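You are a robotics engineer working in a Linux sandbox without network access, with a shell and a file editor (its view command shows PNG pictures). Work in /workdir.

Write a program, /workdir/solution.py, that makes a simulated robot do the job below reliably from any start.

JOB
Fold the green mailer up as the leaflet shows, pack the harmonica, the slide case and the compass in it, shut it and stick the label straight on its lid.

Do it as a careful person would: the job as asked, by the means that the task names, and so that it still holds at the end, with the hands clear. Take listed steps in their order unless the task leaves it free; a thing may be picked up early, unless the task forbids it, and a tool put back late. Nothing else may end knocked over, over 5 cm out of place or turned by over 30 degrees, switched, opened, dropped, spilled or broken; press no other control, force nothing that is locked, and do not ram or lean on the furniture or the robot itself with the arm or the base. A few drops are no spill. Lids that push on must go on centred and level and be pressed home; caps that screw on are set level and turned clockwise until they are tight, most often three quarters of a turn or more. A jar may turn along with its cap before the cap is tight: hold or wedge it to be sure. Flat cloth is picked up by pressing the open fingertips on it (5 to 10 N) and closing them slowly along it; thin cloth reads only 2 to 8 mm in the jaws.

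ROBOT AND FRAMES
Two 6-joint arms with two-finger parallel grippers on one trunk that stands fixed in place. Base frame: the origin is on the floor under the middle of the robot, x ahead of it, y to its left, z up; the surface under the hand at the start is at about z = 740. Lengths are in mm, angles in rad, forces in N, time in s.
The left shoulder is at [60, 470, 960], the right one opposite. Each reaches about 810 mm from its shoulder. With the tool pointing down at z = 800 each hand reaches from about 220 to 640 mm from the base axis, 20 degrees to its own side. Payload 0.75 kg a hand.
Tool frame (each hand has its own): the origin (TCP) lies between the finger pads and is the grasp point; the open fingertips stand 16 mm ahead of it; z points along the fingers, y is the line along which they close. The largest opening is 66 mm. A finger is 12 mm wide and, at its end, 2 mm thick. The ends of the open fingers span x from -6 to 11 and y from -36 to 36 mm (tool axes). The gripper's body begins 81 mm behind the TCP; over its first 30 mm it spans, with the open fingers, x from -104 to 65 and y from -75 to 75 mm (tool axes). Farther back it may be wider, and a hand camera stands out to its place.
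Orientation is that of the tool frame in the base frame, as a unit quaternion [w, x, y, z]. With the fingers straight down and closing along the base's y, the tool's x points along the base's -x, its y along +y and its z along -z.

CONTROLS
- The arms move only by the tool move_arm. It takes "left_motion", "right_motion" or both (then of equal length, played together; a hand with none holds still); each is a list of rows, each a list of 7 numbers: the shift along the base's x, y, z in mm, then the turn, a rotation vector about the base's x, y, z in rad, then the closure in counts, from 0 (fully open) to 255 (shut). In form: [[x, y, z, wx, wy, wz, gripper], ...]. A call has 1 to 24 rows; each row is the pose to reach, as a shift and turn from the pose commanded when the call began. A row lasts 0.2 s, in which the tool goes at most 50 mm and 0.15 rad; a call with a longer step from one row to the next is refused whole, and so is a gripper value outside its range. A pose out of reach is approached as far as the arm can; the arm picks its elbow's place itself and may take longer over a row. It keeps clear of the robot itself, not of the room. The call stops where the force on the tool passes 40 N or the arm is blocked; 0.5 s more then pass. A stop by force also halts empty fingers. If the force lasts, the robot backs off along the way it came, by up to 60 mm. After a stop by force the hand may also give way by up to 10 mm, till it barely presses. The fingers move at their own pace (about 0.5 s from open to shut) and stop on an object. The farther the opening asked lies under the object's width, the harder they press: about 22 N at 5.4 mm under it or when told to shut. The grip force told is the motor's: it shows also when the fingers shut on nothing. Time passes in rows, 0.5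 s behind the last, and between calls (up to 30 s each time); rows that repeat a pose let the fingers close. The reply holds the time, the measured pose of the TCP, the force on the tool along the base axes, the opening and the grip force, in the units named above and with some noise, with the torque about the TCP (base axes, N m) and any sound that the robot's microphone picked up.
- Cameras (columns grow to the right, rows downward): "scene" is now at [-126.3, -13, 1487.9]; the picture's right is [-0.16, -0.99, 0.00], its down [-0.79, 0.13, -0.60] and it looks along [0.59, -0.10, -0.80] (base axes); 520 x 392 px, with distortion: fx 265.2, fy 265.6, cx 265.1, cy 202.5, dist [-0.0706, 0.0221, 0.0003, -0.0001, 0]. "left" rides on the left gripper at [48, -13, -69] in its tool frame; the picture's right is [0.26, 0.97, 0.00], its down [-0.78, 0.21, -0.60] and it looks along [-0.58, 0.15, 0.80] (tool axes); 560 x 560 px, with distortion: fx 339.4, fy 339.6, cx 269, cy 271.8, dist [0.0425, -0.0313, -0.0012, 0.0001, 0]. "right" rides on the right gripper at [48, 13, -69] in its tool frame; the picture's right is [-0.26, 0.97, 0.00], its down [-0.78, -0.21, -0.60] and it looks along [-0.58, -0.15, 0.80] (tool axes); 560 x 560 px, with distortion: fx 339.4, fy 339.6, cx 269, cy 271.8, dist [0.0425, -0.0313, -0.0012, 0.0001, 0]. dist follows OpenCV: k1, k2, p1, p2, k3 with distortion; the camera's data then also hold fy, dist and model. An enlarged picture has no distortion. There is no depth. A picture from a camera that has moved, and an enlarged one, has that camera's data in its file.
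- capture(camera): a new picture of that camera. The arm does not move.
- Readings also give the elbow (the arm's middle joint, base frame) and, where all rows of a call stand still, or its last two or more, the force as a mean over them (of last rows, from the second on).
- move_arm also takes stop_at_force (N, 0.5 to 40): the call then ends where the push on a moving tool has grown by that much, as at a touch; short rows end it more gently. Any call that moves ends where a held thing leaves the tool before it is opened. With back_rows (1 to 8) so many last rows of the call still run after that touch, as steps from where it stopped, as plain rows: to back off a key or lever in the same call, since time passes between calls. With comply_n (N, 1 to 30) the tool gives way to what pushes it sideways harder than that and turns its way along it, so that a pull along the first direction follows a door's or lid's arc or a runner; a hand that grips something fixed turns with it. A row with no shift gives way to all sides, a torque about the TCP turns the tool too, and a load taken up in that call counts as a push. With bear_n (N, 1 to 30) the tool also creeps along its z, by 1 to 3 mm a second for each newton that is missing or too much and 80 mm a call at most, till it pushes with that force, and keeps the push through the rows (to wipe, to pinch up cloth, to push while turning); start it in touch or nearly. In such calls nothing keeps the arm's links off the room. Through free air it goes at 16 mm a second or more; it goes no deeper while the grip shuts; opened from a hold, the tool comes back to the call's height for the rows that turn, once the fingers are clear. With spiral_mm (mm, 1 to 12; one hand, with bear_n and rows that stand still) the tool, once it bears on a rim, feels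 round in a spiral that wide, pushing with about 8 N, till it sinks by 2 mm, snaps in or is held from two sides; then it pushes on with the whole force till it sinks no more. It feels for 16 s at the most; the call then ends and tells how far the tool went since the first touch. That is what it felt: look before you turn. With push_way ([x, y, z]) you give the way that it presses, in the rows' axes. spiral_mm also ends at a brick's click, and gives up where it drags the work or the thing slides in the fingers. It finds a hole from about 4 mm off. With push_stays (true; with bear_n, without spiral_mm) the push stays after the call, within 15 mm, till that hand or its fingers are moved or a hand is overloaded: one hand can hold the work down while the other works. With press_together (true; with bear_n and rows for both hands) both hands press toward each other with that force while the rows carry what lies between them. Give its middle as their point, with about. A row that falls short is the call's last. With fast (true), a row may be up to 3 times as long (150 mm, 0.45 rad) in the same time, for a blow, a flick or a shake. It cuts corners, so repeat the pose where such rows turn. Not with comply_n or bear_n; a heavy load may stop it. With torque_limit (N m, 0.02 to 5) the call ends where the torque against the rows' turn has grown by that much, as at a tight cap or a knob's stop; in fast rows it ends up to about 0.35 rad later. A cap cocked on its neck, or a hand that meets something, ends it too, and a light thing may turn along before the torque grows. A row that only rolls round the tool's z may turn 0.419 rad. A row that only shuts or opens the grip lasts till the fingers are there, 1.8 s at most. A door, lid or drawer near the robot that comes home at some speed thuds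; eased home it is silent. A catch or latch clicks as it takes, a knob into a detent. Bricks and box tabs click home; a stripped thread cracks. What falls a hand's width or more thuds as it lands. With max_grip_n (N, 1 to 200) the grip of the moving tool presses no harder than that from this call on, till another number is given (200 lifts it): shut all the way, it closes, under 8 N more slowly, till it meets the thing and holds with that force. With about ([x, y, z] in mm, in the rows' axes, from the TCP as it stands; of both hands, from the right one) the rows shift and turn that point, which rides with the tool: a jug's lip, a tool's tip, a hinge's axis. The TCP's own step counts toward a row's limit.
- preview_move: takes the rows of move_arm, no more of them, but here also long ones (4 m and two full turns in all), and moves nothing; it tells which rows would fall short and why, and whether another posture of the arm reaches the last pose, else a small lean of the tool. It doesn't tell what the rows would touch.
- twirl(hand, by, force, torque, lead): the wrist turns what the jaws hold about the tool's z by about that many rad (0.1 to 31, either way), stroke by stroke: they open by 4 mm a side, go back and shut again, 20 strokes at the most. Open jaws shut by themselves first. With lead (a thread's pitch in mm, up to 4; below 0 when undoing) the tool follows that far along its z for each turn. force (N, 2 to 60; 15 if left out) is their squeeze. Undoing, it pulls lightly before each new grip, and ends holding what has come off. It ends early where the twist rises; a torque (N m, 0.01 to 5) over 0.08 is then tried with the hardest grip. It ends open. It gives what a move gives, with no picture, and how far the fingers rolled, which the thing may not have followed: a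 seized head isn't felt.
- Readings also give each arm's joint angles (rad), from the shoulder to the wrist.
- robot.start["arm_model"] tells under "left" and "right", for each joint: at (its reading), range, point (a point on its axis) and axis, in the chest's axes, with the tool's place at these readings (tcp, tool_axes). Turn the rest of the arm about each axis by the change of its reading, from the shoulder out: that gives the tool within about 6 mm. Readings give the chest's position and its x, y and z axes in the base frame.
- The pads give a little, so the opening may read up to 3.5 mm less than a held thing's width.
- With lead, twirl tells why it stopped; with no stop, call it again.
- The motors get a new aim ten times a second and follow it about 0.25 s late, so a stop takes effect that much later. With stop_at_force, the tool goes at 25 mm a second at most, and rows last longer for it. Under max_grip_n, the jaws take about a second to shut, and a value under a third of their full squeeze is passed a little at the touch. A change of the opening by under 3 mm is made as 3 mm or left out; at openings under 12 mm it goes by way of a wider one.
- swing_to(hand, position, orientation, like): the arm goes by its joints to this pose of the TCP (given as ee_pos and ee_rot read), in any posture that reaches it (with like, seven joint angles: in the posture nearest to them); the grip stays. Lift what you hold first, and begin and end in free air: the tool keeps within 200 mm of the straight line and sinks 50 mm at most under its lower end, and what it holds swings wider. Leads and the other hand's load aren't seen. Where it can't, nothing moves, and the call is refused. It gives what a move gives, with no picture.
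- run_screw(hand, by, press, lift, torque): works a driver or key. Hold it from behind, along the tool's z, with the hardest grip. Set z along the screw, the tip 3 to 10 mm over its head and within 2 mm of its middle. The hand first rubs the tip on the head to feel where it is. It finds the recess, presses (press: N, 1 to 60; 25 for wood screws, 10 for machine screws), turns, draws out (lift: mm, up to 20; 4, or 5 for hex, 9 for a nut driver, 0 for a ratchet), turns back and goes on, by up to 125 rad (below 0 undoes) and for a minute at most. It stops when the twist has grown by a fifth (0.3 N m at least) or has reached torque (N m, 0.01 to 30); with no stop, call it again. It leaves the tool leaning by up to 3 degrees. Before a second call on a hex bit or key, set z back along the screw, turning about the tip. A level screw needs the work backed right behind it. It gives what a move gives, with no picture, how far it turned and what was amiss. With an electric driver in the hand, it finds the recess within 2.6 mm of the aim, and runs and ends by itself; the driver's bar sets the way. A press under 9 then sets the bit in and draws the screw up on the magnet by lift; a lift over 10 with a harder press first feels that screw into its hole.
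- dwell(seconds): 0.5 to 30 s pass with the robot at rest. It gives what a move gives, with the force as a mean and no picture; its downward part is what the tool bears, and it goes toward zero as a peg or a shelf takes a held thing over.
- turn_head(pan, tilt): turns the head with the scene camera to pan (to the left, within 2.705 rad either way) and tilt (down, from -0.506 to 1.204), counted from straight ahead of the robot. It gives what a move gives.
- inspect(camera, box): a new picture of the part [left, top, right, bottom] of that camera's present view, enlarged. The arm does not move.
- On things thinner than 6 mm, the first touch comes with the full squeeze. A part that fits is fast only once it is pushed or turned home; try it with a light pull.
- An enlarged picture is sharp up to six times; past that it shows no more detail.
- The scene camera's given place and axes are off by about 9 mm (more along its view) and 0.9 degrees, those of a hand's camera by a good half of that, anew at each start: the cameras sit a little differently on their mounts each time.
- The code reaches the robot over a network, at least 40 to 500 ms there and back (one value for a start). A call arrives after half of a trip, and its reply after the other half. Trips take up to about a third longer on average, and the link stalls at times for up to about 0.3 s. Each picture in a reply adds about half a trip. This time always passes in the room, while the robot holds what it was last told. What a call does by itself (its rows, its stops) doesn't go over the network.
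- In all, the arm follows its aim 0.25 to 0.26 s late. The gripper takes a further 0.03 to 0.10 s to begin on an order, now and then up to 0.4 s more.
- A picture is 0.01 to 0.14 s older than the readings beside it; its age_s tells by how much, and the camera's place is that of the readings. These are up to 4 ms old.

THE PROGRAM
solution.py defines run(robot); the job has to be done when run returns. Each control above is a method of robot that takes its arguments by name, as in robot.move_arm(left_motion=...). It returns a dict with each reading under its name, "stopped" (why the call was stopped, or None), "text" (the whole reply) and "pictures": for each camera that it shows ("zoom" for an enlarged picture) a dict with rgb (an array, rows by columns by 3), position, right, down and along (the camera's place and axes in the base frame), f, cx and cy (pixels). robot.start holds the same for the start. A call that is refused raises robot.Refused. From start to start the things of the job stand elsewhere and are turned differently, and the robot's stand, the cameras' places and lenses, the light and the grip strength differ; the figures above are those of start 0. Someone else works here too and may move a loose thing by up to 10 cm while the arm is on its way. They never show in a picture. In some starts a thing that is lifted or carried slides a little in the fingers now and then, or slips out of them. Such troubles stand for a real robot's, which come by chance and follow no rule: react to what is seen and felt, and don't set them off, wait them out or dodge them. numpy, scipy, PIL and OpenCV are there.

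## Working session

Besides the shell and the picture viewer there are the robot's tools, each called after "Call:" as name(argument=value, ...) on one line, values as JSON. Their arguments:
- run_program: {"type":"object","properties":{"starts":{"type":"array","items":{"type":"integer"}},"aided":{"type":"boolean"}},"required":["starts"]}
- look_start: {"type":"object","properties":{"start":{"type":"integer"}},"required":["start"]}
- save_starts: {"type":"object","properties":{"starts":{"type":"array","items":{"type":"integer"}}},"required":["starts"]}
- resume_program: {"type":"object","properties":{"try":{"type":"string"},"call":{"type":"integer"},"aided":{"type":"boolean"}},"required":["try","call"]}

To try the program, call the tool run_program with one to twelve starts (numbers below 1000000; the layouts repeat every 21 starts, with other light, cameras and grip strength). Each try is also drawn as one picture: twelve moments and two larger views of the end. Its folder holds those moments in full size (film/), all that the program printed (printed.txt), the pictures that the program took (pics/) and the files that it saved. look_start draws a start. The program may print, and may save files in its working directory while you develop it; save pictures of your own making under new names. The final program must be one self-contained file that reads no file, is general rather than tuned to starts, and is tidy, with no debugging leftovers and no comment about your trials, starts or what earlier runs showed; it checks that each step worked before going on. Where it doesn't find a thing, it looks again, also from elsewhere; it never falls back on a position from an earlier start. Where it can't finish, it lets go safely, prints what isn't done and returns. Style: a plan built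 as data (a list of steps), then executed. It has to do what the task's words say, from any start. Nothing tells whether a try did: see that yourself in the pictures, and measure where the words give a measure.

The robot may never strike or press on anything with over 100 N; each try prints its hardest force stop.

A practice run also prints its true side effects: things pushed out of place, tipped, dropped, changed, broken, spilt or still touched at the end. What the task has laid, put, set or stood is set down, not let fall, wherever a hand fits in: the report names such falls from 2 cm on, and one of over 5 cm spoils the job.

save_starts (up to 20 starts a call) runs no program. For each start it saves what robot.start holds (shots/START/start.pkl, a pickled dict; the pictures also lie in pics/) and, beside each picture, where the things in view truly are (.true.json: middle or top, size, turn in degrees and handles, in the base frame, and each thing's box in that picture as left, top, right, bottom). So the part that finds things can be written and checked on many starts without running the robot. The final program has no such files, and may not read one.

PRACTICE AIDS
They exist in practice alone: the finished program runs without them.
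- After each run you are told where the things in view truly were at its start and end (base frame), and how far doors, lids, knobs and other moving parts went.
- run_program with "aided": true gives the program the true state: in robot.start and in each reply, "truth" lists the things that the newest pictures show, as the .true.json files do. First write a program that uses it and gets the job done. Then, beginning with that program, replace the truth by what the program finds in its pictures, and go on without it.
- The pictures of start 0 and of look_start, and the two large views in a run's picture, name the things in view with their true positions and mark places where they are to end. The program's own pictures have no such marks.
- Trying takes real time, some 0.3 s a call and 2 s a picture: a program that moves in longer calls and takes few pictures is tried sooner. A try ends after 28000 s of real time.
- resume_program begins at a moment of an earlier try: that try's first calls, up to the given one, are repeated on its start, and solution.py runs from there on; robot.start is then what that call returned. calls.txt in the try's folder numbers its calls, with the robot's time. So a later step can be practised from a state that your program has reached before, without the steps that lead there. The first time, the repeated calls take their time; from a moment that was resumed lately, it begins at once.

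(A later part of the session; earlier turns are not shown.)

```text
truly, at the end (base frame, mm): green mailer middle [391.0, 9.0, 741.0], turned -86.0 degrees; green mailer inside top [395.0, 9.0, 743.0], turned -86.0 degrees; label middle [394.0, -6.0, 799.0], turned -86.0 degrees; label feeder middle [437.0, 315.0, 777.0], turned -65.0 degrees; keepsake board middle [468.0, -410.0, 744.0], turned -63.0 degrees; green mailer left wall top middle [384.0, 104.0, 800.0], turned to 80.6 degrees (shut 90.0, open 0.0); green mailer left front ear middle [352.0, 101.0, 769.0], turned to 89.5 degrees (shut 90.0, open 0.0); green mailer left outer wall middle [384.0, 107.0, 771.0], turned to 89.6 degrees (shut 90.0, open 0.0); green mailer left inner wall middle [384.0, 100.0, 772.0], turned to 98.6 degrees (shut 90.0, open 0.0); green mailer right wall top middle [398.0, -86.0, 799.0], turned to 93.6 degrees (shut 90.0, open 0.0); green mailer left lid wing middle [385.0, 94.0, 776.0], turned to 93.9 degrees (shut 90.0, open 0.0); green mailer left back ear middle [415.0, 106.0, 769.0], turned to 89.5 degrees (shut 90.0, open 0.0); green mailer right front ear middle [367.0, -88.0, 769.0], turned to 89.5 degrees (shut 90.0, open 0.0); green mailer right outer wall middle [399.0, -89.0, 771.0], turned to 89.5 degrees (shut 90.0, open 0.0); green mailer right inner wall middle [398.0, -82.0, 771.0], turned to 85.7 degrees (shut 90.0, open 0.0); green mailer right lid wing middle [398.0, -76.0, 776.0], turned to 93.3 degrees (shut 90.0, open 0.0)
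truly, parts that move: green mailer left outer wall turns from 90 (shut) to 0 (open) degrees: -0 at the start, -0 to 90.4 on the way, 89.6 at the end; green mailer left back ear turns from 90 (shut) to 0 (open) degrees: 0 at the start, -1.2 to 152.1 on the way, 89.5 at the end; green mailer back wall turns from 90 (shut) to 0 (open) degrees: -0 at the start, -0 to 138.1 on the way, 90.9 at the end; green mailer left wall top turns from 90 (shut) to 0 (open) degrees: 0 at the start, 0 to 98.5 on the way, 80.6 at the end; green mailer left inner wall turns from 90 (shut) to 0 (open) degrees: 0 at the start, -0.1 to 105.5 on the way, 98.6 at the end; green mailer left front ear turns from 90 (shut) to 0 (open) degrees: -0 at the start, -13.8 to 149.9 on the way, 89.5 at the end; green mailer right inner wall turns from 90 (shut) to 0 (open) degrees: 0 at the start, 0 to 109.1 on the way, 85.7 at the end; green mailer front wall turns from 90 (shut) to 0 (open) degrees: 0 at the start, 0 to 141.4 on the way, 89.4 at the end
Trouble while trying to pack the harmonica: the harmonica was moved
The mailer is folded, packed, shut and labelled.

start 115: the program ran to its end; ended at 1278 s after 673 calls; force stops 0; side effects: none; picture: runs/111_start115/film.png
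truly, at the start (base frame, mm): green mailer middle [373.0, 12.0, 741.0], turned -66.0 degrees; harmonica middle [580.0, -503.0, 757.0], turned -156.0 degrees; green mailer inside top [376.0, 14.0, 743.0], turned -66.0 degrees; slide case middle [539.0, -336.0, 756.0], turned -155.0 degrees; compass middle [531.0, -430.0, 756.0], turned -179.0 degrees; label middle [452.0, 373.0, 815.0], turned -104.0 degrees; green mailer front wall middle [295.0, -23.0, 741.0], turned to 0.0 degrees (shut 90.0, open 0.0); green mailer back wall middle [451.0, 47.0, 741.0], turned to -0.0 degrees (shut 90.0, open 0.0); green mailer left outer wall middle [320.0, 128.0, 741.0], turned to -0.0 degrees (shut 90.0, open 0.0); green mailer left front ear middle [247.0, 86.0, 741.0], turned to -0.0 degrees (shut 90.0, open 0.0); green mailer left back ear middle [400.0, 156.0, 741.0], turned to 0.0 degrees (shut 90.0, open 0.0); green mailer left wall top middle [307.0, 158.0, 741.0], turned to 0.0 degrees (shut 90.0, open 0.0); green mailer right outer wall middle [425.0, -104.0, 741.0], turned to -0.0 degrees (shut 90.0, open 0.0); green mailer left inner wall middle [294.0, 187.0, 741.0], turned to 0.0 degrees (shut 90.0, open 0.0); green mailer right front ear middle [345.0, -132.0, 741.0], turned to -0.0 degrees (shut 90.0, open 0.0); green mailer right back ear middle [499.0, -62.0, 741.0], turned to 0.0 degrees (shut 90.0, open 0.0)
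truly, at the end (base frame, mm): green mailer middle [409.0, 10.0, 741.0], turned -87.0 degrees; green mailer inside top [413.0, 10.0, 743.0], turned -87.0 degrees; label middle [418.0, 380.0, 815.0], turned -103.0 degrees; label feeder middle [437.0, 376.0, 777.0], turned -100.0 degrees; keepsake board middle [550.0, -423.0, 744.0], turned -159.0 degrees; green mailer left wall top middle [405.0, 105.0, 800.0], turned to 80.7 degrees (shut 90.0, open 0.0); green mailer left front ear middle [373.0, 104.0, 769.0], turned to 89.5 degrees (shut 90.0, open 0.0); green mailer left outer wall middle [405.0, 109.0, 771.0], turned to 89.6 degrees (shut 90.0, open 0.0); green mailer left inner wall middle [405.0, 102.0, 772.0], turned to 98.5 degrees (shut 90.0, open 0.0); green mailer left lid wing middle [406.0, 95.0, 776.0], turned to 96.3 degrees (shut 90.0, open 0.0); green mailer right wall top middle [414.0, -85.0, 799.0], turned to 93.7 degrees (shut 90.0, open 0.0); green mailer left back ear middle [436.0, 107.0, 769.0], turned to 89.5 degrees (shut 90.0, open 0.0); green mailer right front ear middle [382.0, -86.0, 769.0], turned to 89.5 degrees (shut 90.0, open 0.0); green mailer right outer wall middle [414.0, -88.0, 771.0], turned to 89.5 degrees (shut 90.0, open 0.0); green mailer right inner wall middle [413.0, -81.0, 771.0], turned to 85.6 degrees (shut 90.0, open 0.0); green mailer right lid wing middle [414.0, -77.0, 776.0], turned to 89.4 degrees (shut 90.0, open 0.0)
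truly, parts that move: green mailer front wall turns from 90 (shut) to 0 (open) degrees: 0 at the start, 0 to 139.9 on the way, 89.3 at the end; green mailer back wall turns from 90 (shut) to 0 (open) degrees: -0 at the start, -0 to 137.6 on the way, 91 at the end; green mailer left outer wall turns from 90 (shut) to 0 (open) degrees: -0 at the start, -0 to 90.5 on the way, 89.6 at the end; green mailer left front ear turns from 90 (shut) to 0 (open) degrees: -0 at the start, -10.5 to 149 on the way, 89.5 at the end; green mailer left back ear turns from 90 (shut) to 0 (open) degrees: 0 at the start, -1.2 to 154.1 on the way, 89.5 at the end; green mailer left wall top turns from 90 (shut) to 0 (open) degrees: 0 at the start, 0 to 98.1 on the way, 80.7 at the end; green mailer right outer wall turns from 90 (shut) to 0 (open) degrees: -0 at the start, -0 to 90.4 on the way, 89.5 at the end; green mailer left inner wall turns from 90 (shut) to 0 (open) degrees: 0 at the start, 0 to 105.7 on the way, 98.5 at the end
Trouble while trying to raise the front wall: the front wall does not stand
Trouble while trying to lay the label on the lid: the label is not between the fingers
Trouble while trying to lay the label on the lid: the label is not between the fingers
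Trouble while trying to lay the label on the lid: the label is not between the fingers
Not done: lay the label on the lid; press the label on

start 116: the program ran to its end; ended at 1163 s after 622 calls; force stops 0; side effects: none; picture: runs/111_start116/film.png
truly, at the start (base frame, mm): green mailer middle [356.0, -4.0, 741.0], turned -90.0 degrees; harmonica middle [378.0, -298.0, 757.0], turned 5.0 degrees; green mailer inside top [360.0, -4.0, 743.0], turned -90.0 degrees; slide case middle [365.0, -468.0, 756.0], turned 6.0 degrees; compass middle [402.0, -382.0, 756.0], turned -18.0 degrees; label middle [367.0, 372.0, 815.0], turned -97.0 degrees; green mailer left outer wall middle [357.0, 123.0, 741.0], turned to -0.0 degrees (shut 90.0, open 0.0); green mailer left wall top middle [357.0, 156.0, 741.0], turned to 0.0 degrees (shut 90.0, open 0.0); green mailer left front ear middle [272.0, 116.0, 741.0], turned to -0.0 degrees (shut 90.0, open 0.0); green mailer left back ear middle [441.0, 115.0, 741.0], turned to 0.0 degrees (shut 90.0, open 0.0); green mailer front wall middle [271.0, -4.0, 741.0], turned to 0.0 degrees (shut 90.0, open 0.0); green mailer left inner wall middle [357.0, 187.0, 741.0], turned to 0.0 degrees (shut 90.0, open 0.0); green mailer back wall middle [442.0, -5.0, 741.0], turned to -0.0 degrees (shut 90.0, open 0.0); keepsake board middle [382.0, -382.0, 744.0], turned 2.0 degrees; green mailer left lid wing middle [527.0, 103.0, 741.0], turned to 0.0 degrees (shut 90.0, open 0.0); green mailer lid middle [525.0, -5.0, 741.0], turned to -0.0 degrees (shut 90.0, open 0.0)
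truly, at the end (base frame, mm): green mailer middle [408.0, 9.0, 741.0], turned -87.0 degrees; harmonica middle [442.0, 14.0, 752.0], turned 94.0 degrees; green mailer inside top [412.0, 9.0, 743.0], turned -87.0 degrees; label middle [411.0, -7.0, 799.0], turned -87.0 degrees; label feeder middle [412.0, 366.0, 777.0], turned -97.0 degrees; keepsake board middle [381.0, -382.0, 744.0], turned 2.0 degrees; green mailer left wall top middle [403.0, 104.0, 800.0], turned to 80.6 degrees (shut 90.0, open 0.0); green mailer left front ear middle [371.0, 102.0, 769.0], turned to 89.5 degrees (shut 90.0, open 0.0); green mailer left outer wall middle [402.0, 107.0, 771.0], turned to 89.6 degrees (shut 90.0, open 0.0); green mailer right wall top middle [413.0, -86.0, 799.0], turned to 93.6 degrees (shut 90.0, open 0.0); green mailer left inner wall middle [403.0, 100.0, 772.0], turned to 98.6 degrees (shut 90.0, open 0.0); green mailer right front ear middle [381.0, -88.0, 769.0], turned to 89.5 degrees (shut 90.0, open 0.0); green mailer left lid wing middle [404.0, 94.0, 776.0], turned to 95.3 degrees (shut 90.0, open 0.0); green mailer left back ear middle [434.0, 106.0, 769.0], turned to 89.5 degrees (shut 90.0, open 0.0); green mailer right outer wall middle [413.0, -89.0, 771.0], turned to 89.5 degrees (shut 90.0, open 0.0); green mailer right inner wall middle [413.0, -82.0, 771.0], turned to 85.7 degrees (shut 90.0, open 0.0)
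truly, parts that move: green mailer left outer wall turns from 90 (shut) to 0 (open) degrees: -0 at the start, -0 to 90.5 on the way, 89.6 at the end; green mailer left wall top turns from 90 (shut) to 0 (open) degrees: 0 at the start, 0 to 98.3 on the way, 80.6 at the end; green mailer left front ear turns from 90 (shut) to 0 (open) degrees: -0 at the start, -13.6 to 151 on the way, 89.5 at the end; green mailer left back ear turns from 90 (shut) to 0 (open) degrees: 0 at the start, -1.2 to 153.3 on the way, 89.5 at the end; green mailer front wall turns from 90 (shut) to 0 (open) degrees: 0 at the start, 0 to 141.4 on the way, 89.4 at the end; green mailer left inner wall turns from 90 (shut) to 0 (open) degrees: 0 at the start, -0.1 to 102.5 on the way, 98.6 at the end; green mailer back wall turns from 90 (shut) to 0 (open) degrees: -0 at the start, -0 to 137.9 on the way, 90.9 at the end; green mailer left lid wing turns from 90 (shut) to 0 (open) degrees: 0 at the start, -0.8 to 159.4 on the way, 95.3 at the end
The mailer is folded, packed, shut and labelled.

start 117: the program ran to its end; ended at 1352 s after 671 calls; force stops 0; side effects: none; picture: runs/111_start117/film.png
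truly, at the start (base frame, mm): green mailer middle [340.0, 34.0, 741.0], turned -130.0 degrees; harmonica middle [370.0, -379.0, 757.0], turned 87.0 degrees; green mailer inside top [343.0, 31.0, 743.0], turned -130.0 degrees; slide case middle [537.0, -418.0, 756.0], turned 88.0 degrees; compass middle [457.0, -368.0, 756.0], turned 64.0 degrees; label middle [355.0, 336.0, 815.0], turned -85.0 degrees; green mailer right lid wing middle [401.0, -158.0, 741.0], turned to 0.0 degrees (shut 90.0, open 0.0); green mailer right back ear middle [328.0, -112.0, 741.0], turned to 0.0 degrees (shut 90.0, open 0.0); green mailer front wall middle [274.0, 89.0, 741.0], turned to 0.0 degrees (shut 90.0, open 0.0); keepsake board middle [455.0, -388.0, 744.0], turned 84.0 degrees; green mailer right inner wall middle [217.0, -113.0, 741.0], turned to 0.0 degrees (shut 90.0, open 0.0); green mailer right front ear middle [198.0, -4.0, 741.0], turned to -0.0 degrees (shut 90.0, open 0.0); green mailer right wall top middle [237.0, -89.0, 741.0], turned to 0.0 degrees (shut 90.0, open 0.0); green mailer right outer wall middle [258.0, -64.0, 741.0], turned to -0.0 degrees (shut 90.0, open 0.0); green mailer lid middle [470.0, -75.0, 741.0], turned to -0.0 degrees (shut 90.0, open 0.0); green mailer back wall middle [406.0, -21.0, 741.0], turned to -0.0 degrees (shut 90.0, open 0.0)
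truly, at the end (base frame, mm): green mailer middle [393.0, 16.0, 741.0], turned -86.0 degrees; green mailer inside top [397.0, 16.0, 743.0], turned -86.0 degrees; label middle [398.0, 0.0, 799.0], turned -86.0 degrees; label feeder middle [399.0, 340.0, 777.0], turned -85.0 degrees; keepsake board middle [455.0, -388.0, 744.0], turned 84.0 degrees; green mailer left wall top middle [386.0, 111.0, 800.0], turned to 81.3 degrees (shut 90.0, open 0.0); green mailer left front ear middle [354.0, 108.0, 769.0], turned to 89.5 degrees (shut 90.0, open 0.0); green mailer left outer wall middle [386.0, 114.0, 771.0], turned to 89.6 degrees (shut 90.0, open 0.0); green mailer left inner wall middle [387.0, 107.0, 772.0], turned to 97.9 degrees (shut 90.0, open 0.0); green mailer left lid wing middle [388.0, 101.0, 776.0], turned to 94.7 degrees (shut 90.0, open 0.0); green mailer right wall top middle [401.0, -79.0, 799.0], turned to 93.6 degrees (shut 90.0, open 0.0); green mailer left back ear middle [417.0, 113.0, 769.0], turned to 89.5 degrees (shut 90.0, open 0.0); green mailer right front ear middle [369.0, -81.0, 769.0], turned to 89.5 degrees (shut 90.0, open 0.0); green mailer right outer wall middle [401.0, -82.0, 771.0], turned to 89.5 degrees (shut 90.0, open 0.0); green mailer right inner wall middle [400.0, -75.0, 771.0], turned to 85.7 degrees (shut 90.0, open 0.0); green mailer right lid wing middle [401.0, -70.0, 776.0], turned to 92.3 degrees (shut 90.0, open 0.0)
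truly, parts that move: green mailer right lid wing turns from 90 (shut) to 0 (open) degrees: 0 at the start, 0 to 154.8 on the way, 92.3 at the end; green mailer right back ear turns from 90 (shut) to 0 (open) degrees: 0 at the start, -5.8 to 149 on the way, 89.5 at the end; green mailer front wall turns from 90 (shut) to 0 (open) degrees: 0 at the start, 0 to 141 on the way, 89.4 at the end; green mailer right inner wall turns from 90 (shut) to 0 (open) degrees: 0 at the start, 0 to 107 on the way, 85.7 at the end; green mailer right front ear turns from 90 (shut) to 0 (open) degrees: -0 at the start, -12.9 to 147.9 on the way, 89.5 at the end; green mailer right wall top turns from 90 (shut) to 0 (open) degrees: 0 at the start, 0 to 98.5 on the way, 93.6 at the end; green mailer right outer wall turns from 90 (shut) to 0 (open) degrees: -0 at the start, -0 to 90.9 on the way, 89.5 at the end; green mailer lid turns from 90 (shut) to 0 (open) degrees: -0 at the start, -4 to 91.5 on the way, 91.5 at the end
The mailer is folded, packed, shut and labelled.

start 118: the program ran to its end; ended at 1366 s after 663 calls; force stops 0; side effects: none; picture: runs/111_start118/film.png
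truly, at the start (base frame, mm): green mailer middle [364.0, -22.0, 741.0], turned -79.0 degrees; harmonica middle [419.0, -392.0, 757.0], turned -82.0 degrees; green mailer inside top [368.0, -21.0, 743.0], turned -79.0 degrees; slide case middle [248.0, -388.0, 756.0], turned -81.0 degrees; compass middle [336.0, -420.0, 756.0], turned -105.0 degrees; label middle [370.0, 364.0, 815.0], turned -105.0 degrees; green mailer left outer wall middle [339.0, 103.0, 741.0], turned to -0.0 degrees (shut 90.0, open 0.0); green mailer front wall middle [281.0, -39.0, 741.0], turned to 0.0 degrees (shut 90.0, open 0.0); green mailer back wall middle [448.0, -5.0, 741.0], turned to -0.0 degrees (shut 90.0, open 0.0); green mailer left front ear middle [258.0, 79.0, 741.0], turned to -0.0 degrees (shut 90.0, open 0.0); green mailer left wall top middle [332.0, 135.0, 741.0], turned to 0.0 degrees (shut 90.0, open 0.0); green mailer left back ear middle [423.0, 112.0, 741.0], turned to 0.0 degrees (shut 90.0, open 0.0); green mailer left inner wall middle [326.0, 166.0, 741.0], turned to 0.0 degrees (shut 90.0, open 0.0); green mailer right outer wall middle [389.0, -147.0, 741.0], turned to -0.0 degrees (shut 90.0, open 0.0); keepsake board middle [334.0, -400.0, 744.0], turned -85.0 degrees; green mailer lid middle [530.0, 12.0, 741.0], turned to -0.0 degrees (shut 90.0, open 0.0)
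truly, at the end (base frame, mm): green mailer middle [406.0, 5.0, 741.0], turned -88.0 degrees; green mailer inside top [410.0, 5.0, 743.0], turned -88.0 degrees; label middle [407.0, -12.0, 799.0], turned -88.0 degrees; keepsake board middle [334.0, -400.0, 744.0], turned -85.0 degrees; label feeder middle [413.0, 352.0, 777.0], turned -105.0 degrees; green mailer left wall top middle [403.0, 100.0, 800.0], turned to 79.9 degrees (shut 90.0, open 0.0); green mailer right wall top middle [408.0, -90.0, 799.0], turned to 93.6 degrees (shut 90.0, open 0.0); green mailer left front ear middle [371.0, 99.0, 769.0], turned to 89.5 degrees (shut 90.0, open 0.0); green mailer right front ear middle [377.0, -91.0, 769.0], turned to 89.5 degrees (shut 90.0, open 0.0); green mailer left outer wall middle [403.0, 103.0, 771.0], turned to 89.6 degrees (shut 90.0, open 0.0); green mailer left inner wall middle [403.0, 96.0, 772.0], turned to 99.2 degrees (shut 90.0, open 0.0); green mailer right outer wall middle [408.0, -94.0, 771.0], turned to 89.5 degrees (shut 90.0, open 0.0); green mailer left lid wing middle [404.0, 90.0, 776.0], turned to 93.8 degrees (shut 90.0, open 0.0); green mailer right inner wall middle [408.0, -87.0, 771.0], turned to 85.7 degrees (shut 90.0, open 0.0); green mailer right lid wing middle [409.0, -82.0, 776.0], turned to 91.6 degrees (shut 90.0, open 0.0); green mailer left back ear middle [434.0, 101.0, 769.0], turned to 89.5 degrees (shut 90.0, open 0.0)
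truly, parts that move: green mailer left outer wall turns from 90 (shut) to 0 (open) degrees: -0 at the start, -0 to 90.5 on the way, 89.6 at the end; green mailer front wall turns from 90 (shut) to 0 (open) degrees: 0 at the start, 0 to 140.2 on the way, 89.4 at the end; green mailer back wall turns from 90 (shut) to 0 (open) degrees: -0 at the start, -0 to 138 on the way, 90.9 at the end; green mailer left front ear turns from 90 (shut) to 0 (open) degrees: -0 at the start, -11.3 to 153.1 on the way, 89.5 at the end; green mailer left wall top turns from 90 (shut) to 0 (open) degrees: 0 at the start, 0 to 98.1 on the way, 79.9 at the end; green mailer left back ear turns from 90 (shut) to 0 (open) degrees: 0 at the start, -1.3 to 151.1 on the way, 89.5 at the end; green mailer left inner wall turns from 90 (shut) to 0 (open) degrees: 0 at the start, -0.1 to 110 on the way, 99.2 at the end; green mailer right outer wall turns from 90 (shut) to 0 (open) degrees: -0 at the start, -0 to 92.3 on the way, 89.5 at the end
The mailer is folded, packed, shut and labelled.

start 119: the program ran to its end; ended at 1201 s after 706 calls; force stops 0; side effects: none; picture: runs/111_start119/film.png
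truly, at the start (base frame, mm): green mailer middle [325.0, -72.0, 741.0], turned -64.0 degrees; harmonica middle [521.0, -322.0, 757.0], turned 28.0 degrees; green mailer inside top [329.0, -70.0, 743.0], turned -64.0 degrees; slide case middle [575.0, -485.0, 756.0], turned 29.0 degrees; compass middle [575.0, -391.0, 756.0], turned 5.0 degrees; label middle [415.0, 301.0, 815.0], turned -103.0 degrees; green mailer left outer wall middle [269.0, 43.0, 741.0], turned to -0.0 degrees (shut 90.0, open 0.0); green mailer left wall top middle [254.0, 72.0, 741.0], turned to 0.0 degrees (shut 90.0, open 0.0); green mailer left front ear middle [197.0, -2.0, 741.0], turned to -0.0 degrees (shut 90.0, open 0.0); green mailer left back ear middle [347.0, 73.0, 741.0], turned to 0.0 degrees (shut 90.0, open 0.0); green mailer front wall middle [249.0, -109.0, 741.0], turned to 0.0 degrees (shut 90.0, open 0.0); green mailer back wall middle [402.0, -34.0, 741.0], turned to -0.0 degrees (shut 90.0, open 0.0); green mailer left inner wall middle [240.0, 100.0, 741.0], turned to 0.0 degrees (shut 90.0, open 0.0); green mailer left lid wing middle [430.0, 101.0, 741.0], turned to 0.0 degrees (shut 90.0, open 0.0); green mailer lid middle [477.0, 4.0, 741.0], turned to -0.0 degrees (shut 90.0, open 0.0); green mailer right outer wall middle [382.0, -186.0, 741.0], turned to -0.0 degrees (shut 90.0, open 0.0)
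truly, at the end (base frame, mm): green mailer middle [390.0, 11.0, 741.0], turned -86.0 degrees; harmonica middle [426.0, 10.0, 752.0], turned 95.0 degrees; green mailer inside top [394.0, 11.0, 743.0], turned -86.0 degrees; label middle [395.0, -4.0, 799.0], turned -86.0 degrees; label feeder middle [459.0, 291.0, 777.0], turned -103.0 degrees; keepsake board middle [557.0, -399.0, 744.0], turned 25.0 degrees; green mailer left wall top middle [383.0, 106.0, 800.0], turned to 80.3 degrees (shut 90.0, open 0.0); green mailer left front ear middle [351.0, 103.0, 769.0], turned to 89.5 degrees (shut 90.0, open 0.0); green mailer left outer wall middle [382.0, 109.0, 771.0], turned to 89.6 degrees (shut 90.0, open 0.0); green mailer left inner wall middle [383.0, 102.0, 772.0], turned to 98.9 degrees (shut 90.0, open 0.0); green mailer left lid wing middle [384.0, 95.0, 776.0], turned to 96.4 degrees (shut 90.0, open 0.0); green mailer right wall top middle [397.0, -84.0, 799.0], turned to 93.3 degrees (shut 90.0, open 0.0); green mailer left back ear middle [414.0, 108.0, 769.0], turned to 89.5 degrees (shut 90.0, open 0.0); green mailer right front ear middle [365.0, -87.0, 769.0], turned to 89.5 degrees (shut 90.0, open 0.0); green mailer right outer wall middle [397.0, -88.0, 771.0], turned to 89.5 degrees (shut 90.0, open 0.0); green mailer right inner wall middle [397.0, -80.0, 771.0], turned to 86.0 degrees (shut 90.0, open 0.0)
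truly, parts that move: green mailer left outer wall turns from 90 (shut) to 0 (open) degrees: -0 at the start, -0 to 90.5 on the way, 89.6 at the end; green mailer left wall top turns from 90 (shut) to 0 (open) degrees: 0 at the start, -0.1 to 98.5 on the way, 80.3 at the end; green mailer left front ear turns from 90 (shut) to 0 (open) degrees: -0 at the start, -14.1 to 151.8 on the way, 89.5 at the end; green mailer left back ear turns from 90 (shut) to 0 (open) degrees: 0 at the start, -1.2 to 155.2 on the way, 89.5 at the end; green mailer front wall turns from 90 (shut) to 0 (open) degrees: 0 at the start, 0 to 141.6 on the way, 89.4 at the end; green mailer back wall turns from 90 (shut) to 0 (open) degrees: -0 at the start, -0.1 to 137.8 on the way, 90.9 at the end; green mailer left inner wall turns from 90 (shut) to 0 (open) degrees: 0 at the start, 0 to 109.3 on the way, 98.9 at the end; green mailer left lid wing turns from 90 (shut) to 0 (open) degrees: 0 at the start, -1.5 to 161.5 on the way, 96.4 at the end
Trouble while trying to pack the slide case: the slide case was moved
The mailer is folded, packed, shut and labelled.

start 120: the program ran to its end; ended at 1347 s after 662 calls; force stops 0; side effects: none; picture: runs/111_start120/film.png
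truly, at the start (base frame, mm): green mailer middle [278.0, 59.0, 741.0], turned -77.0 degrees; harmonica middle [364.0, -354.0, 757.0], turned 82.0 degrees; green mailer inside top [282.0, 60.0, 743.0], turned -77.0 degrees; slide case middle [527.0, -406.0, 756.0], turned 83.0 degrees; compass middle [452.0, -351.0, 756.0], turned 59.0 degrees; label middle [365.0, 407.0, 815.0], turned -98.0 degrees; keepsake board middle [448.0, -370.0, 744.0], turned 79.0 degrees; green mailer back wall middle [362.0, 78.0, 741.0], turned to -0.0 degrees (shut 90.0, open 0.0); green mailer left back ear middle [334.0, 194.0, 741.0], turned to 0.0 degrees (shut 90.0, open 0.0); green mailer lid middle [443.0, 96.0, 741.0], turned to -0.0 degrees (shut 90.0, open 0.0); green mailer left outer wall middle [250.0, 183.0, 741.0], turned to -0.0 degrees (shut 90.0, open 0.0); green mailer left lid wing middle [421.0, 202.0, 741.0], turned to 0.0 degrees (shut 90.0, open 0.0); green mailer right back ear middle [387.0, -39.0, 741.0], turned to 0.0 degrees (shut 90.0, open 0.0); green mailer left wall top middle [243.0, 215.0, 741.0], turned to 0.0 degrees (shut 90.0, open 0.0); green mailer front wall middle [195.0, 40.0, 741.0], turned to 0.0 degrees (shut 90.0, open 0.0); green mailer right outer wall middle [306.0, -65.0, 741.0], turned to -0.0 degrees (shut 90.0, open 0.0)
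truly, at the end (base frame, mm): green mailer middle [394.0, -7.0, 741.0], turned -90.0 degrees; harmonica middle [431.0, -6.0, 752.0], turned 91.0 degrees; green mailer inside top [398.0, -6.0, 743.0], turned -90.0 degrees; label middle [397.0, -23.0, 799.0], turned -90.0 degrees; label feeder middle [410.0, 401.0, 777.0], turned -98.0 degrees; keepsake board middle [448.0, -370.0, 744.0], turned 79.0 degrees; green mailer right wall top middle [394.0, -102.0, 799.0], turned to 94.1 degrees (shut 90.0, open 0.0); green mailer left wall top middle [394.0, 89.0, 800.0], turned to 80.4 degrees (shut 90.0, open 0.0); green mailer right front ear middle [363.0, -102.0, 769.0], turned to 89.5 degrees (shut 90.0, open 0.0); green mailer right outer wall middle [394.0, -105.0, 771.0], turned to 89.5 degrees (shut 90.0, open 0.0); green mailer left front ear middle [362.0, 89.0, 769.0], turned to 89.5 degrees (shut 90.0, open 0.0); green mailer right inner wall middle [394.0, -98.0, 771.0], turned to 85.2 degrees (shut 90.0, open 0.0); green mailer right lid wing middle [395.0, -93.0, 776.0], turned to 90.5 degrees (shut 90.0, open 0.0); green mailer left outer wall middle [394.0, 92.0, 771.0], turned to 89.6 degrees (shut 90.0, open 0.0); green mailer right back ear middle [425.0, -102.0, 769.0], turned to 89.5 degrees (shut 90.0, open 0.0); green mailer left inner wall middle [394.0, 85.0, 772.0], turned to 98.8 degrees (shut 90.0, open 0.0)
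truly, parts that move: green mailer back wall turns from 90 (shut) to 0 (open) degrees: -0 at the start, -0 to 138 on the way, 91 at the end; green mailer left back ear turns from 90 (shut) to 0 (open) degrees: 0 at the start, -1.2 to 155.2 on the way, 89.5 at the end; green mailer lid turns from 90 (shut) to 0 (open) degrees: -0 at the start, -3.6 to 91.5 on the way, 91.4 at the end; green mailer left outer wall turns from 90 (shut) to 0 (open) degrees: -0 at the start, -0 to 90.5 on the way, 89.6 at the end; green mailer left lid wing turns from 90 (shut) to 0 (open) degrees: 0 at the start, -1.4 to 163.3 on the way, 96.7 at the end; green mailer right back ear turns from 90 (shut) to 0 (open) degrees: 0 at the start, -5.6 to 148.6 on the way, 89.5 at the end; green mailer left wall top turns from 90 (shut) to 0 (open) degrees: 0 at the start, 0 to 98.9 on the way, 80.4 at the end; green mailer front wall turns from 90 (shut) to 0 (open) degrees: 0 at the start, 0 to 141 on the way, 89.4 at the end
Trouble while trying to shut the lid: the fingers do not get over the lid's corner
Trouble while trying to shut the lid: the fingers do not get over the lid's corner
The mailer is folded, packed, shut and labelled.
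```

```bash
cd /workdir && ls runs | tail -15 && cat runs/111_start115/printed.txt | tail -20 && ls runs/111_start115/pics | tail -30 && cat src/85_label.py
```

```text
110_start107
110_start108
110_start50
111_start109
111_start110
111_start111
111_start112
111_start113
111_start114
111_start115
111_start116
111_start117
111_start118
111_start119
111_start120
Trouble while trying to raise the front wall: the front wall does not stand
Trouble while trying to lay the label on the lid: the label is not between the fingers
Trouble while trying to lay the label on the lid: the label is not between the fingers
Trouble while trying to lay the label on the lid: the label is not between the fingers
Not done: lay the label on the lid; press the label on
681_zoom.json
681_zoom.png
682_zoom.json
682_zoom.png
683_zoom.json
683_zoom.png
693_zoom.json
693_zoom.png
696_zoom.json
696_zoom.png
697_zoom.json
697_zoom.png
698_zoom.json
698_zoom.png
699_zoom.json
699_zoom.png
710_zoom.json
710_zoom.png
713_zoom.json
713_zoom.png
714_zoom.json
714_zoom.png
715_zoom.json
715_zoom.png
716_zoom.json
716_zoom.png
726_zoom.json
726_zoom.png
729_zoom.json
729_zoom.png
# ---------------------------------------------------------------- steps: the label

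LID_TOP = 58.5
LABEL_PLACE = 18 * ACROSS  # right of the lid's middle, as the leaflet shows
Hold = namedtuple("Hold", "aside free swivel")  # where, how far from its end and how slantwise the label is held
MEANT_HOLD = Hold(0, 65.5, 78)
SHOWING, SHOWING_HEIGHT = np.array([330, 0, SQUARE]), 240


def at_label(y, z, width, pitch=58, hold=MEANT_HOLD):
    """The jaws one above the other, pointing along the label, with the lower fingertip at (y, z)."""
    axes = rot_x(-pitch) @ tool_axes([*cos_sin(hold.swivel), 0], -UP)
    return by_finger(np.array([hold.aside, y, z]), axes, width, -UP)


def laying(hold, slope, lift=0, width=0, back=0):
    """The held end of the label while its far end lies on the lid."""
    cos, sin = cos_sin(slope)
    length = hold.free - np.interp(slope, (9, 34), (1.5, 0))
    aim = at_label(LABEL_SIZE[1] / 2 - length * cos - back, LID_TOP + length * sin + lift, width, 42, hold)
    return aim.shifted(LEFT * LABEL_PLACE)


def dab(y, tilt=42, middle=LABEL_PLACE):
    """The shut fingertips come down on the label's middle line and press."""
    touch = Aim(middle + [0, y, LID_TOP + 3], leaning(0, tilt, 0), 0)
    return [touch.shifted(11 * UP), touch, touch.pushing(-6 * UP)]


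def label_seen(job, place, height):
    corners = around(place, 90)
    return find_label(job.zoom_on(corners, height), corners, height)


def take_label(job):
    """Pinch the end that hangs over the feeder, while lifting it."""
    label = job.locate_label()
    job.travel(LEFT, at_label(-55, 150, 50), pose=label)
    job.move(LEFT, at_label(-55, 120, 50), at_label(-52, 62, 50), pose=label, step=20)
    job.rig.settle(LEFT)
    job.move(LEFT, at_label(-32, 62, 50), at_label(-30, 71, 50), at_label(-27, 78, 46), pose=label, step=4)
    job.move(LEFT, at_label(-27, 82, 20), at_label(-28, 88, 0), pose=label, step=3, hold=4, max_grip_n=20)
    job.move(LEFT, at_label(-32, 105, 0), at_label(-32, 160, 0), pose=label, step=6)


def measure_hold(job):
    """Show the held label to the scene camera."""
    job.load[LEFT] = [(0, 0, 50, 40)]
    job.travel(LEFT, at_label(-28, SHOWING_HEIGHT, 0, 0), pose=SHOWING)
    hand = job.rig.arms[LEFT].true_aim()
    label = label_seen(job, SHOWING, hand.tip[2] - TABLE)
    note(job, label, job.robot.T.get('label'))
    if label is None:
        job.load[LEFT] = ()
        raise Failed("the label is not between the fingers")
    hand = hand.seen_from(label, LEFT)
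    return Hold(hand.tip[0], LABEL_SIZE[1] / 2 - hand.tip[1], np.degrees(np.arctan2(*hand.axes[1::-1, 2])))


def lay_label(job):
    """Set the label's far end on the lid, lower the rest, and let go while the other hand holds it down."""
    make_room(job, (LEFT, [laying(MEANT_HOLD, 42, 70), laying(MEANT_HOLD, 9, 0, 14, 30)]), (RIGHT, dab(32) + dab(-33)))
    if label_seen(job, job.pose, LID_TOP) is not None:
        return
    if not job.load[LEFT]:
        take_label(job)
    hold = measure_hold(job); note(job, hold)
    job.hover({LEFT: laying(hold, 42, 70)})
    job.move(LEFT, laying(hold, 42, 12), step=12)
    job.rig.settle(LEFT)
    job.load[LEFT] = ()
    job.move(LEFT, laying(hold, 42, -2), *[laying(hold, slope) for slope in (34, 26, 18, 9)], step=4)
    job.travel(RIGHT, dab(40)[0].shifted(35 * UP).backed(50))
    job.move(RIGHT, *dab(32), dab(32)[0], *dab(16), step=6, hold=2)
    job.move(LEFT, laying(hold, 9, 0, 14), hold=2, max_grip_n=200)
    job.move(LEFT, laying(hold, 9, 0, 14, 10), laying(hold, 9, 0, 14, 30), step=3)
    job.move(LEFT, laying(hold, 9, 60, 14, 50), step=15)
    job.park(LEFT)
    lift_off(job, RIGHT, approach=70 * UP)
    job.park()
    job.look()
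    demand(label_seen(job, job.pose, LID_TOP) is not None, "the label does not lie on the lid")


def press_label(job):
    """Press the label on from its far end to its near one, and see that it lies straight."""
    job.park()
    job.look()
    label = label_seen(job, job.pose, LID_TOP)
    demand(label is not None, "the label does not lie on the lid")
    dabs = [dab(y, 20, np.zeros(3)) for y in np.linspace(33, -33, 8)]
    job.travel(RIGHT, dabs[0][0].shifted(50 * UP), pose=label)
    for aims in dabs:
        job.move(RIGHT, *aims, pose=label, step=6, hold=2)
        job.move(RIGHT, aims[0], pose=label)
    lift_off(job, RIGHT, approach=60 * UP)
    job.park()
    job.look()
    label = label_seen(job, job.pose, LID_TOP)
    note(job, label, job.pose, job.robot.T.get('label'))
    demand(label is not None and abs(label[2] - job.pose[2]) < np.radians(8), "the label is not straight")
    demand(job.state["lid"] > 85, "the lid has come open")
```

```bash
cd /workdir && cat src/90_plan.py src/50_job.py src/55_survey.py
```

```text
# ---------------------------------------------------------------- the plan

def let_go(job):
    """Put back what is carried, ease both hands, open what they grip, draw them back and park them."""
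    if job.taken_from and job.rig.arms[RIGHT].width > 8:
        job.go(RIGHT, job.taken_from.shifted(110 * UP))
        job.rig.move({RIGHT: [job.taken_from.shifted(15 * UP), job.taken_from.shifted(1 * UP)]}, step=10)
        release(job, OPEN, 60)
    job.load[RIGHT], job.taken_from = (), None
    for side, arm in sorted(job.rig.arms.items(), key=lambda item: -item[1].aim.tip[2]):
        eased = arm.aim.pushing((0, 0, 0))
        if eased.tip[2] < TABLE + 200:
            if arm.squeeze > 4 and not job.load[side]:
                eased = eased.opened(min(OPEN, arm.width + 20))
            job.rig.move({side: [eased]}, hold=2, max_grip_n=200)
            job.rig.move({side: [arm.aim.backed(40), arm.aim.backed(70).shifted(40 * UP)]}, step=15)
    job.park()


Step = namedtuple("Step", "aim action arguments folds", defaults=((), ()))
PLAN = [
    Step("find the things and calibrate", survey),
    Step("square the blank", square_blank),
    Step("raise the front wall", raise_front, (), ["front"]),
    Step("raise the back wall", raise_back, (), ["back", HANDLE]),
    Step("fold the right ears in", fold_ears, [RIGHT], ["right front ear", "right back ear"]),
    Step("fold the left ears in", fold_ears, [LEFT], ["left front ear", "left back ear"]),
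    Step("raise the right side wall", raise_side, [RIGHT], ["right outer", "right roll"]),
    Step("lock the right side wall", lock_side, [RIGHT], ["right outer", "right roll"]),
    Step("raise the left side wall", raise_side, [LEFT], ["left outer", "left roll"]),
    Step("lock the left side wall", lock_side, [LEFT], ["left outer", "left roll"]),
    Step("fold the right wing", fold_wing, [RIGHT], ["right wing"]),
    Step("fold the left wing", fold_wing, [LEFT], ["left wing"]),
    *[Step(f"pack the {name}", pack, [name]) for name in ITEMS],
    Step("fold the tuck flap", fold_flap, (), ["flap"]),
    Step("shut the lid", shut_lid, (), ["lid", "flap"]),
    Step("lay the label on the lid", lay_label),
    Step("press the label on", press_label),
]
TRIES = 3


def carry_out(job, step):
    for _ in range(TRIES):
        try:
            step.action(job, *step.arguments)
            return True
        except (Failed, job.robot.Refused) as trouble:
            print(f"Trouble while trying to {step.aim}: {trouble}")
        try:
            let_go(job)
            job.look(*step.folds)
        except (Failed, job.robot.Refused) as trouble:
            print(f"Trouble while letting go: {trouble}")
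    return False


def run(robot):
    job = Job(robot)
    for number, step in enumerate(PLAN):
        if not carry_out(job, step):
            print("Not done:", "; ".join(step.aim for step in PLAN[number:]))
            return
    print("The mailer is folded, packed, shut and labelled.")
# ---------------------------------------------------------------- the robot at its table

class Job:
    """The robot and what it knows of the table. Aims are given in the mailer's frame, with x
    towards the side of the hand that they are for."""

    def __init__(self, robot):
        self.robot, self.rig = robot, Rig(robot)
        self.state = {"x": 350, "y": 0, "yaw": -90, **dict.fromkeys(FOLDS, 0)}
        self.scene, self.scene_error = None, np.zeros(6)
        self.things = {}
        self.leaflet = self.backdrop = self.covered = NO_POINTS
        self.load, self.taken_from = {LEFT: (), RIGHT: ()}, None

    @property
    def pose(self):
        return np.array([self.state["x"], self.state["y"], np.radians(self.state["yaw"])])

    @pose.setter
    def pose(self, pose):
        self.state.update(x=pose[0], y=pose[1], yaw=np.degrees(pose[2]))

    def locked(self, side):
        return self.state[part(side, "outer")] > 80

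    def overview(self):
        self.scene = self.robot.capture(camera="scene")["pictures"]["scene"]
        return nudged(self.scene, self.scene_error)

    def zoom(self, points, margin=30):
        """An enlarged scene picture of these points and margin mm around them."""
        view = nudged(self.scene, self.scene_error)
        pixels = project(view, points)
        border = margin * view["f"] / np.linalg.norm(np.mean(points, 0) - view["position"])
        box = np.clip([pixels.min(0) - border, pixels.max(0) + border], 0, view["rgb"].shape[1::-1])
        demand((box[1] - box[0]).min() > 8, "a place is out of sight")
        reply = self.robot.inspect(camera="scene", box=[int(v) for v in box.ravel()])
        return nudged(reply["pictures"]["zoom"], self.scene_error)

    def hand_picture(self, side):
        arm = self.rig.arms[side]
        return hand_view(side, arm.joints, self.robot.capture(camera=HAND[side])["pictures"][HAND[side]], arm.errors)

    def search(self):
        """Find the mailer anew in the whole scene."""
        tracker = Tracker(self.overview(), self.rig, self.backdrop)
        self.state = tracker.refine(tracker.jump(tracker.jump(self.state)), dict(x=30, y=30, yaw=10), (4, 4, 2, 1))

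    def look(self, *changed, **spread):
        """Update the mailer's pose and folds. The changed folds may be anywhere; spread tells
        by how many degrees others may have moved."""
        loose = [wall for wall in ("front", "back") if self.state[wall] > 30 and not any(map(self.locked, HAND))]
        spread = {"x": 10, "y": 10, "yaw": 5, **dict.fromkeys(loose, 3), **dict.fromkeys(changed, 10), **spread}
        for _ in range(3):
            tracker = Tracker(self.zoom(card_points(self.pose, self.state)), self.rig, self.backdrop,
                              to_world(self.pose, self.covered))
            state = tracker.follow(self.state, changed, spread)
            if tracker.misfit(state) < .1:
                self.state = state
                return
            self.search()
        raise Failed("the mailer is not to be made out")

    def zoom_on(self, corners, height):
        return self.zoom(at_height(lattice(*np.transpose(corners), [0])[:, :2], TABLE + height), 0)

    def scan_table(self, find, height, first_areas):
        """What find(view, corners) gives first, in these areas and then all over the table."""
        tiles = [around((x, y), 190) for x in (370, 620) for y in (-400, 400, -150, 150, -600, 600)]
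        for corners in [*first_areas, *tiles]:
            found = find(self.zoom_on(corners, height), corners)
            if found is not None:
                return found
        return None

    def locate_item(self, name):
        known = [self.things[n] for n in (name, "board") if n in self.things]
        block = self.scan_table(lambda view, corners: find_item(view, name, corners, .6), BOARD_TOP,
                                [around(thing.pose, 180) for thing in known])
        if block is None:
            raise Failed(f"the {name} is not to be found")
        self.things[name] = block
        return block

    def locate_label(self):
        label = self.scan_table(find_label, FEEDER_SIZE[2], [around(self.things["feeder"].pose, 150)]
                                if "feeder" in self.things else [around((400, 330), 190)])
        if label is None:
            raise Failed("the label is not to be found")
        self.things["feeder"] = feeder_under(label)
        return label

    def locate_things(self):
        view = self.overview()
        self.leaflet, self.backdrop, board = leaflet_points(view), green_backdrop(view), find_board(view)
        if board:
            self.things["board"] = board
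        self.locate_label()
        for name in ITEMS:
            self.locate_item(name)

    def surroundings(self):
        return np.vstack([self.leaflet, *[thing.points() for thing in self.things.values()]])

    def obstacles(self):
        return np.vstack([card_points(self.pose, self.state), self.surroundings()])

    def go(self, side, aim, bent_up=False):
        """Take a hand through free air to an aim in the base frame."""
        stops = Router(self.rig, side, self.obstacles(), self.load[side]).route(postures(side, aim)[bent_up])
        for start, end in zip(stops, stops[1:]):
            for joints in np.linspace(start, end, int(abs(end - start).max() / .9) + 2)[1:]:
                self.rig.swing(side, joints)

    def park(self, *sides):
        for side in sides or HAND:
            if np.linalg.norm(self.rig.arms[side].aim.tip - home(side).tip) > 1:
                self.go(side, home(side))

    def travel(self, side, aim, bent_up=False, pose=None):
        self.go(side, aim.based(self.pose if pose is None else pose, side), bent_up)

    def confirm(self):
        """Make sure that the mailer has not been moved."""
        before = self.state
        self.look()
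        demand(distance(before, self.state) < 12, "the mailer was moved")

    def hover(self, aims):
        for side, aim in aims.items():
            self.travel(side, aim)
        self.confirm()

    def here(self, side):
        return self.rig.arms[side].aim.seen_from(self.pose, side)

    def together(self, ways, pose=None, **options):
        pose = self.pose if pose is None else pose
        return self.rig.move({side: [aim.based(pose, side) for aim in aims] for side, aims in ways.items()}, **options)

    def move(self, side, *aims, **options):
        return self.together({side: aims}, **options)

# ---------------------------------------------------------------- step: get to know the room

Viewpoint = namedtuple("Viewpoint", "swivel tilt roll ahead aside distance")
VIEWPOINTS = [Viewpoint(*v) for v in (
    (20, 15, 0, 60, 80, 330), (70, 10, -50, 0, 40, 300), (80, 35, 40, 60, 60, 260), (45, 0, 70, 40, 100, 330),
    (90, 25, -100, 20, 120, 260), (60, 30, 0, -20, 150, 220), (30, 20, -130, 40, 120, 300))]


def view_aim(side, pose, view):
    axes = rot_z(side * view.swivel) @ rot_y(-view.tilt) @ rot_z(-side * view.roll) @ DOWN
    target = np.array([pose[0] + view.ahead, pose[1] - side * view.aside, TABLE])
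    tip = target - axes @ (view.distance * unit([-.35, -.1 * side, .93]) + [48, 0, -69] - TIP)
    tip[0] = max(tip[0], 290)
    inward = unit((shoulder(side) - tip) * [1, 1, 0])
    aims = [Aim(tip + d * inward, axes) for d in range(0, 200, 10)]
    return next((aim for aim in aims if freedom(side, [aim]) > 14), None)


def survey(job):
    """Find the blank and the things, and learn the arms' and cameras' errors from views of the blank."""
    job.park(RIGHT, LEFT)
    job.rig.read(job.robot.turn_head(pan=0.0, tilt=.95))
    job.search()
    job.look()
    job.locate_things()
    first_pose, sightings = job.pose, []
    for side in HAND:
        arm = job.rig.arms[side]
        for viewpoint in VIEWPOINTS:
            aim = view_aim(side, job.pose, viewpoint)
            if aim is None:
                continue
            job.go(side, aim)
            view = job.robot.capture(camera=HAND[side])["pictures"][HAND[side]]
            match = match_outline(hand_view(side, arm.joints, view, arm.errors), job.pose, (.08, 15))
            if match:
                sightings.append((side, arm.joints, view, match))
                job.pose = solve_errors(job.rig, sightings, job.pose, first_pose)
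        job.park(side)
        if sum(s[0] == side for s in sightings) < 4:
            raise Failed("too few views of the blank")
    pose, job.pose = job.pose, first_pose
    job.look()
    if np.linalg.norm((job.pose - first_pose) * [1, 1, 200]) > 3:
        raise Failed("the blank was moved")
    job.pose = pose
    for _ in range(2):
        match = match_outline(job.zoom(card_points(pose, {})), pose, (.02, 10))
        if match is None:
            raise Failed("the blank is not to be made out")
        job.scene_error = job.scene_error + match.change
    job.locate_things()
```

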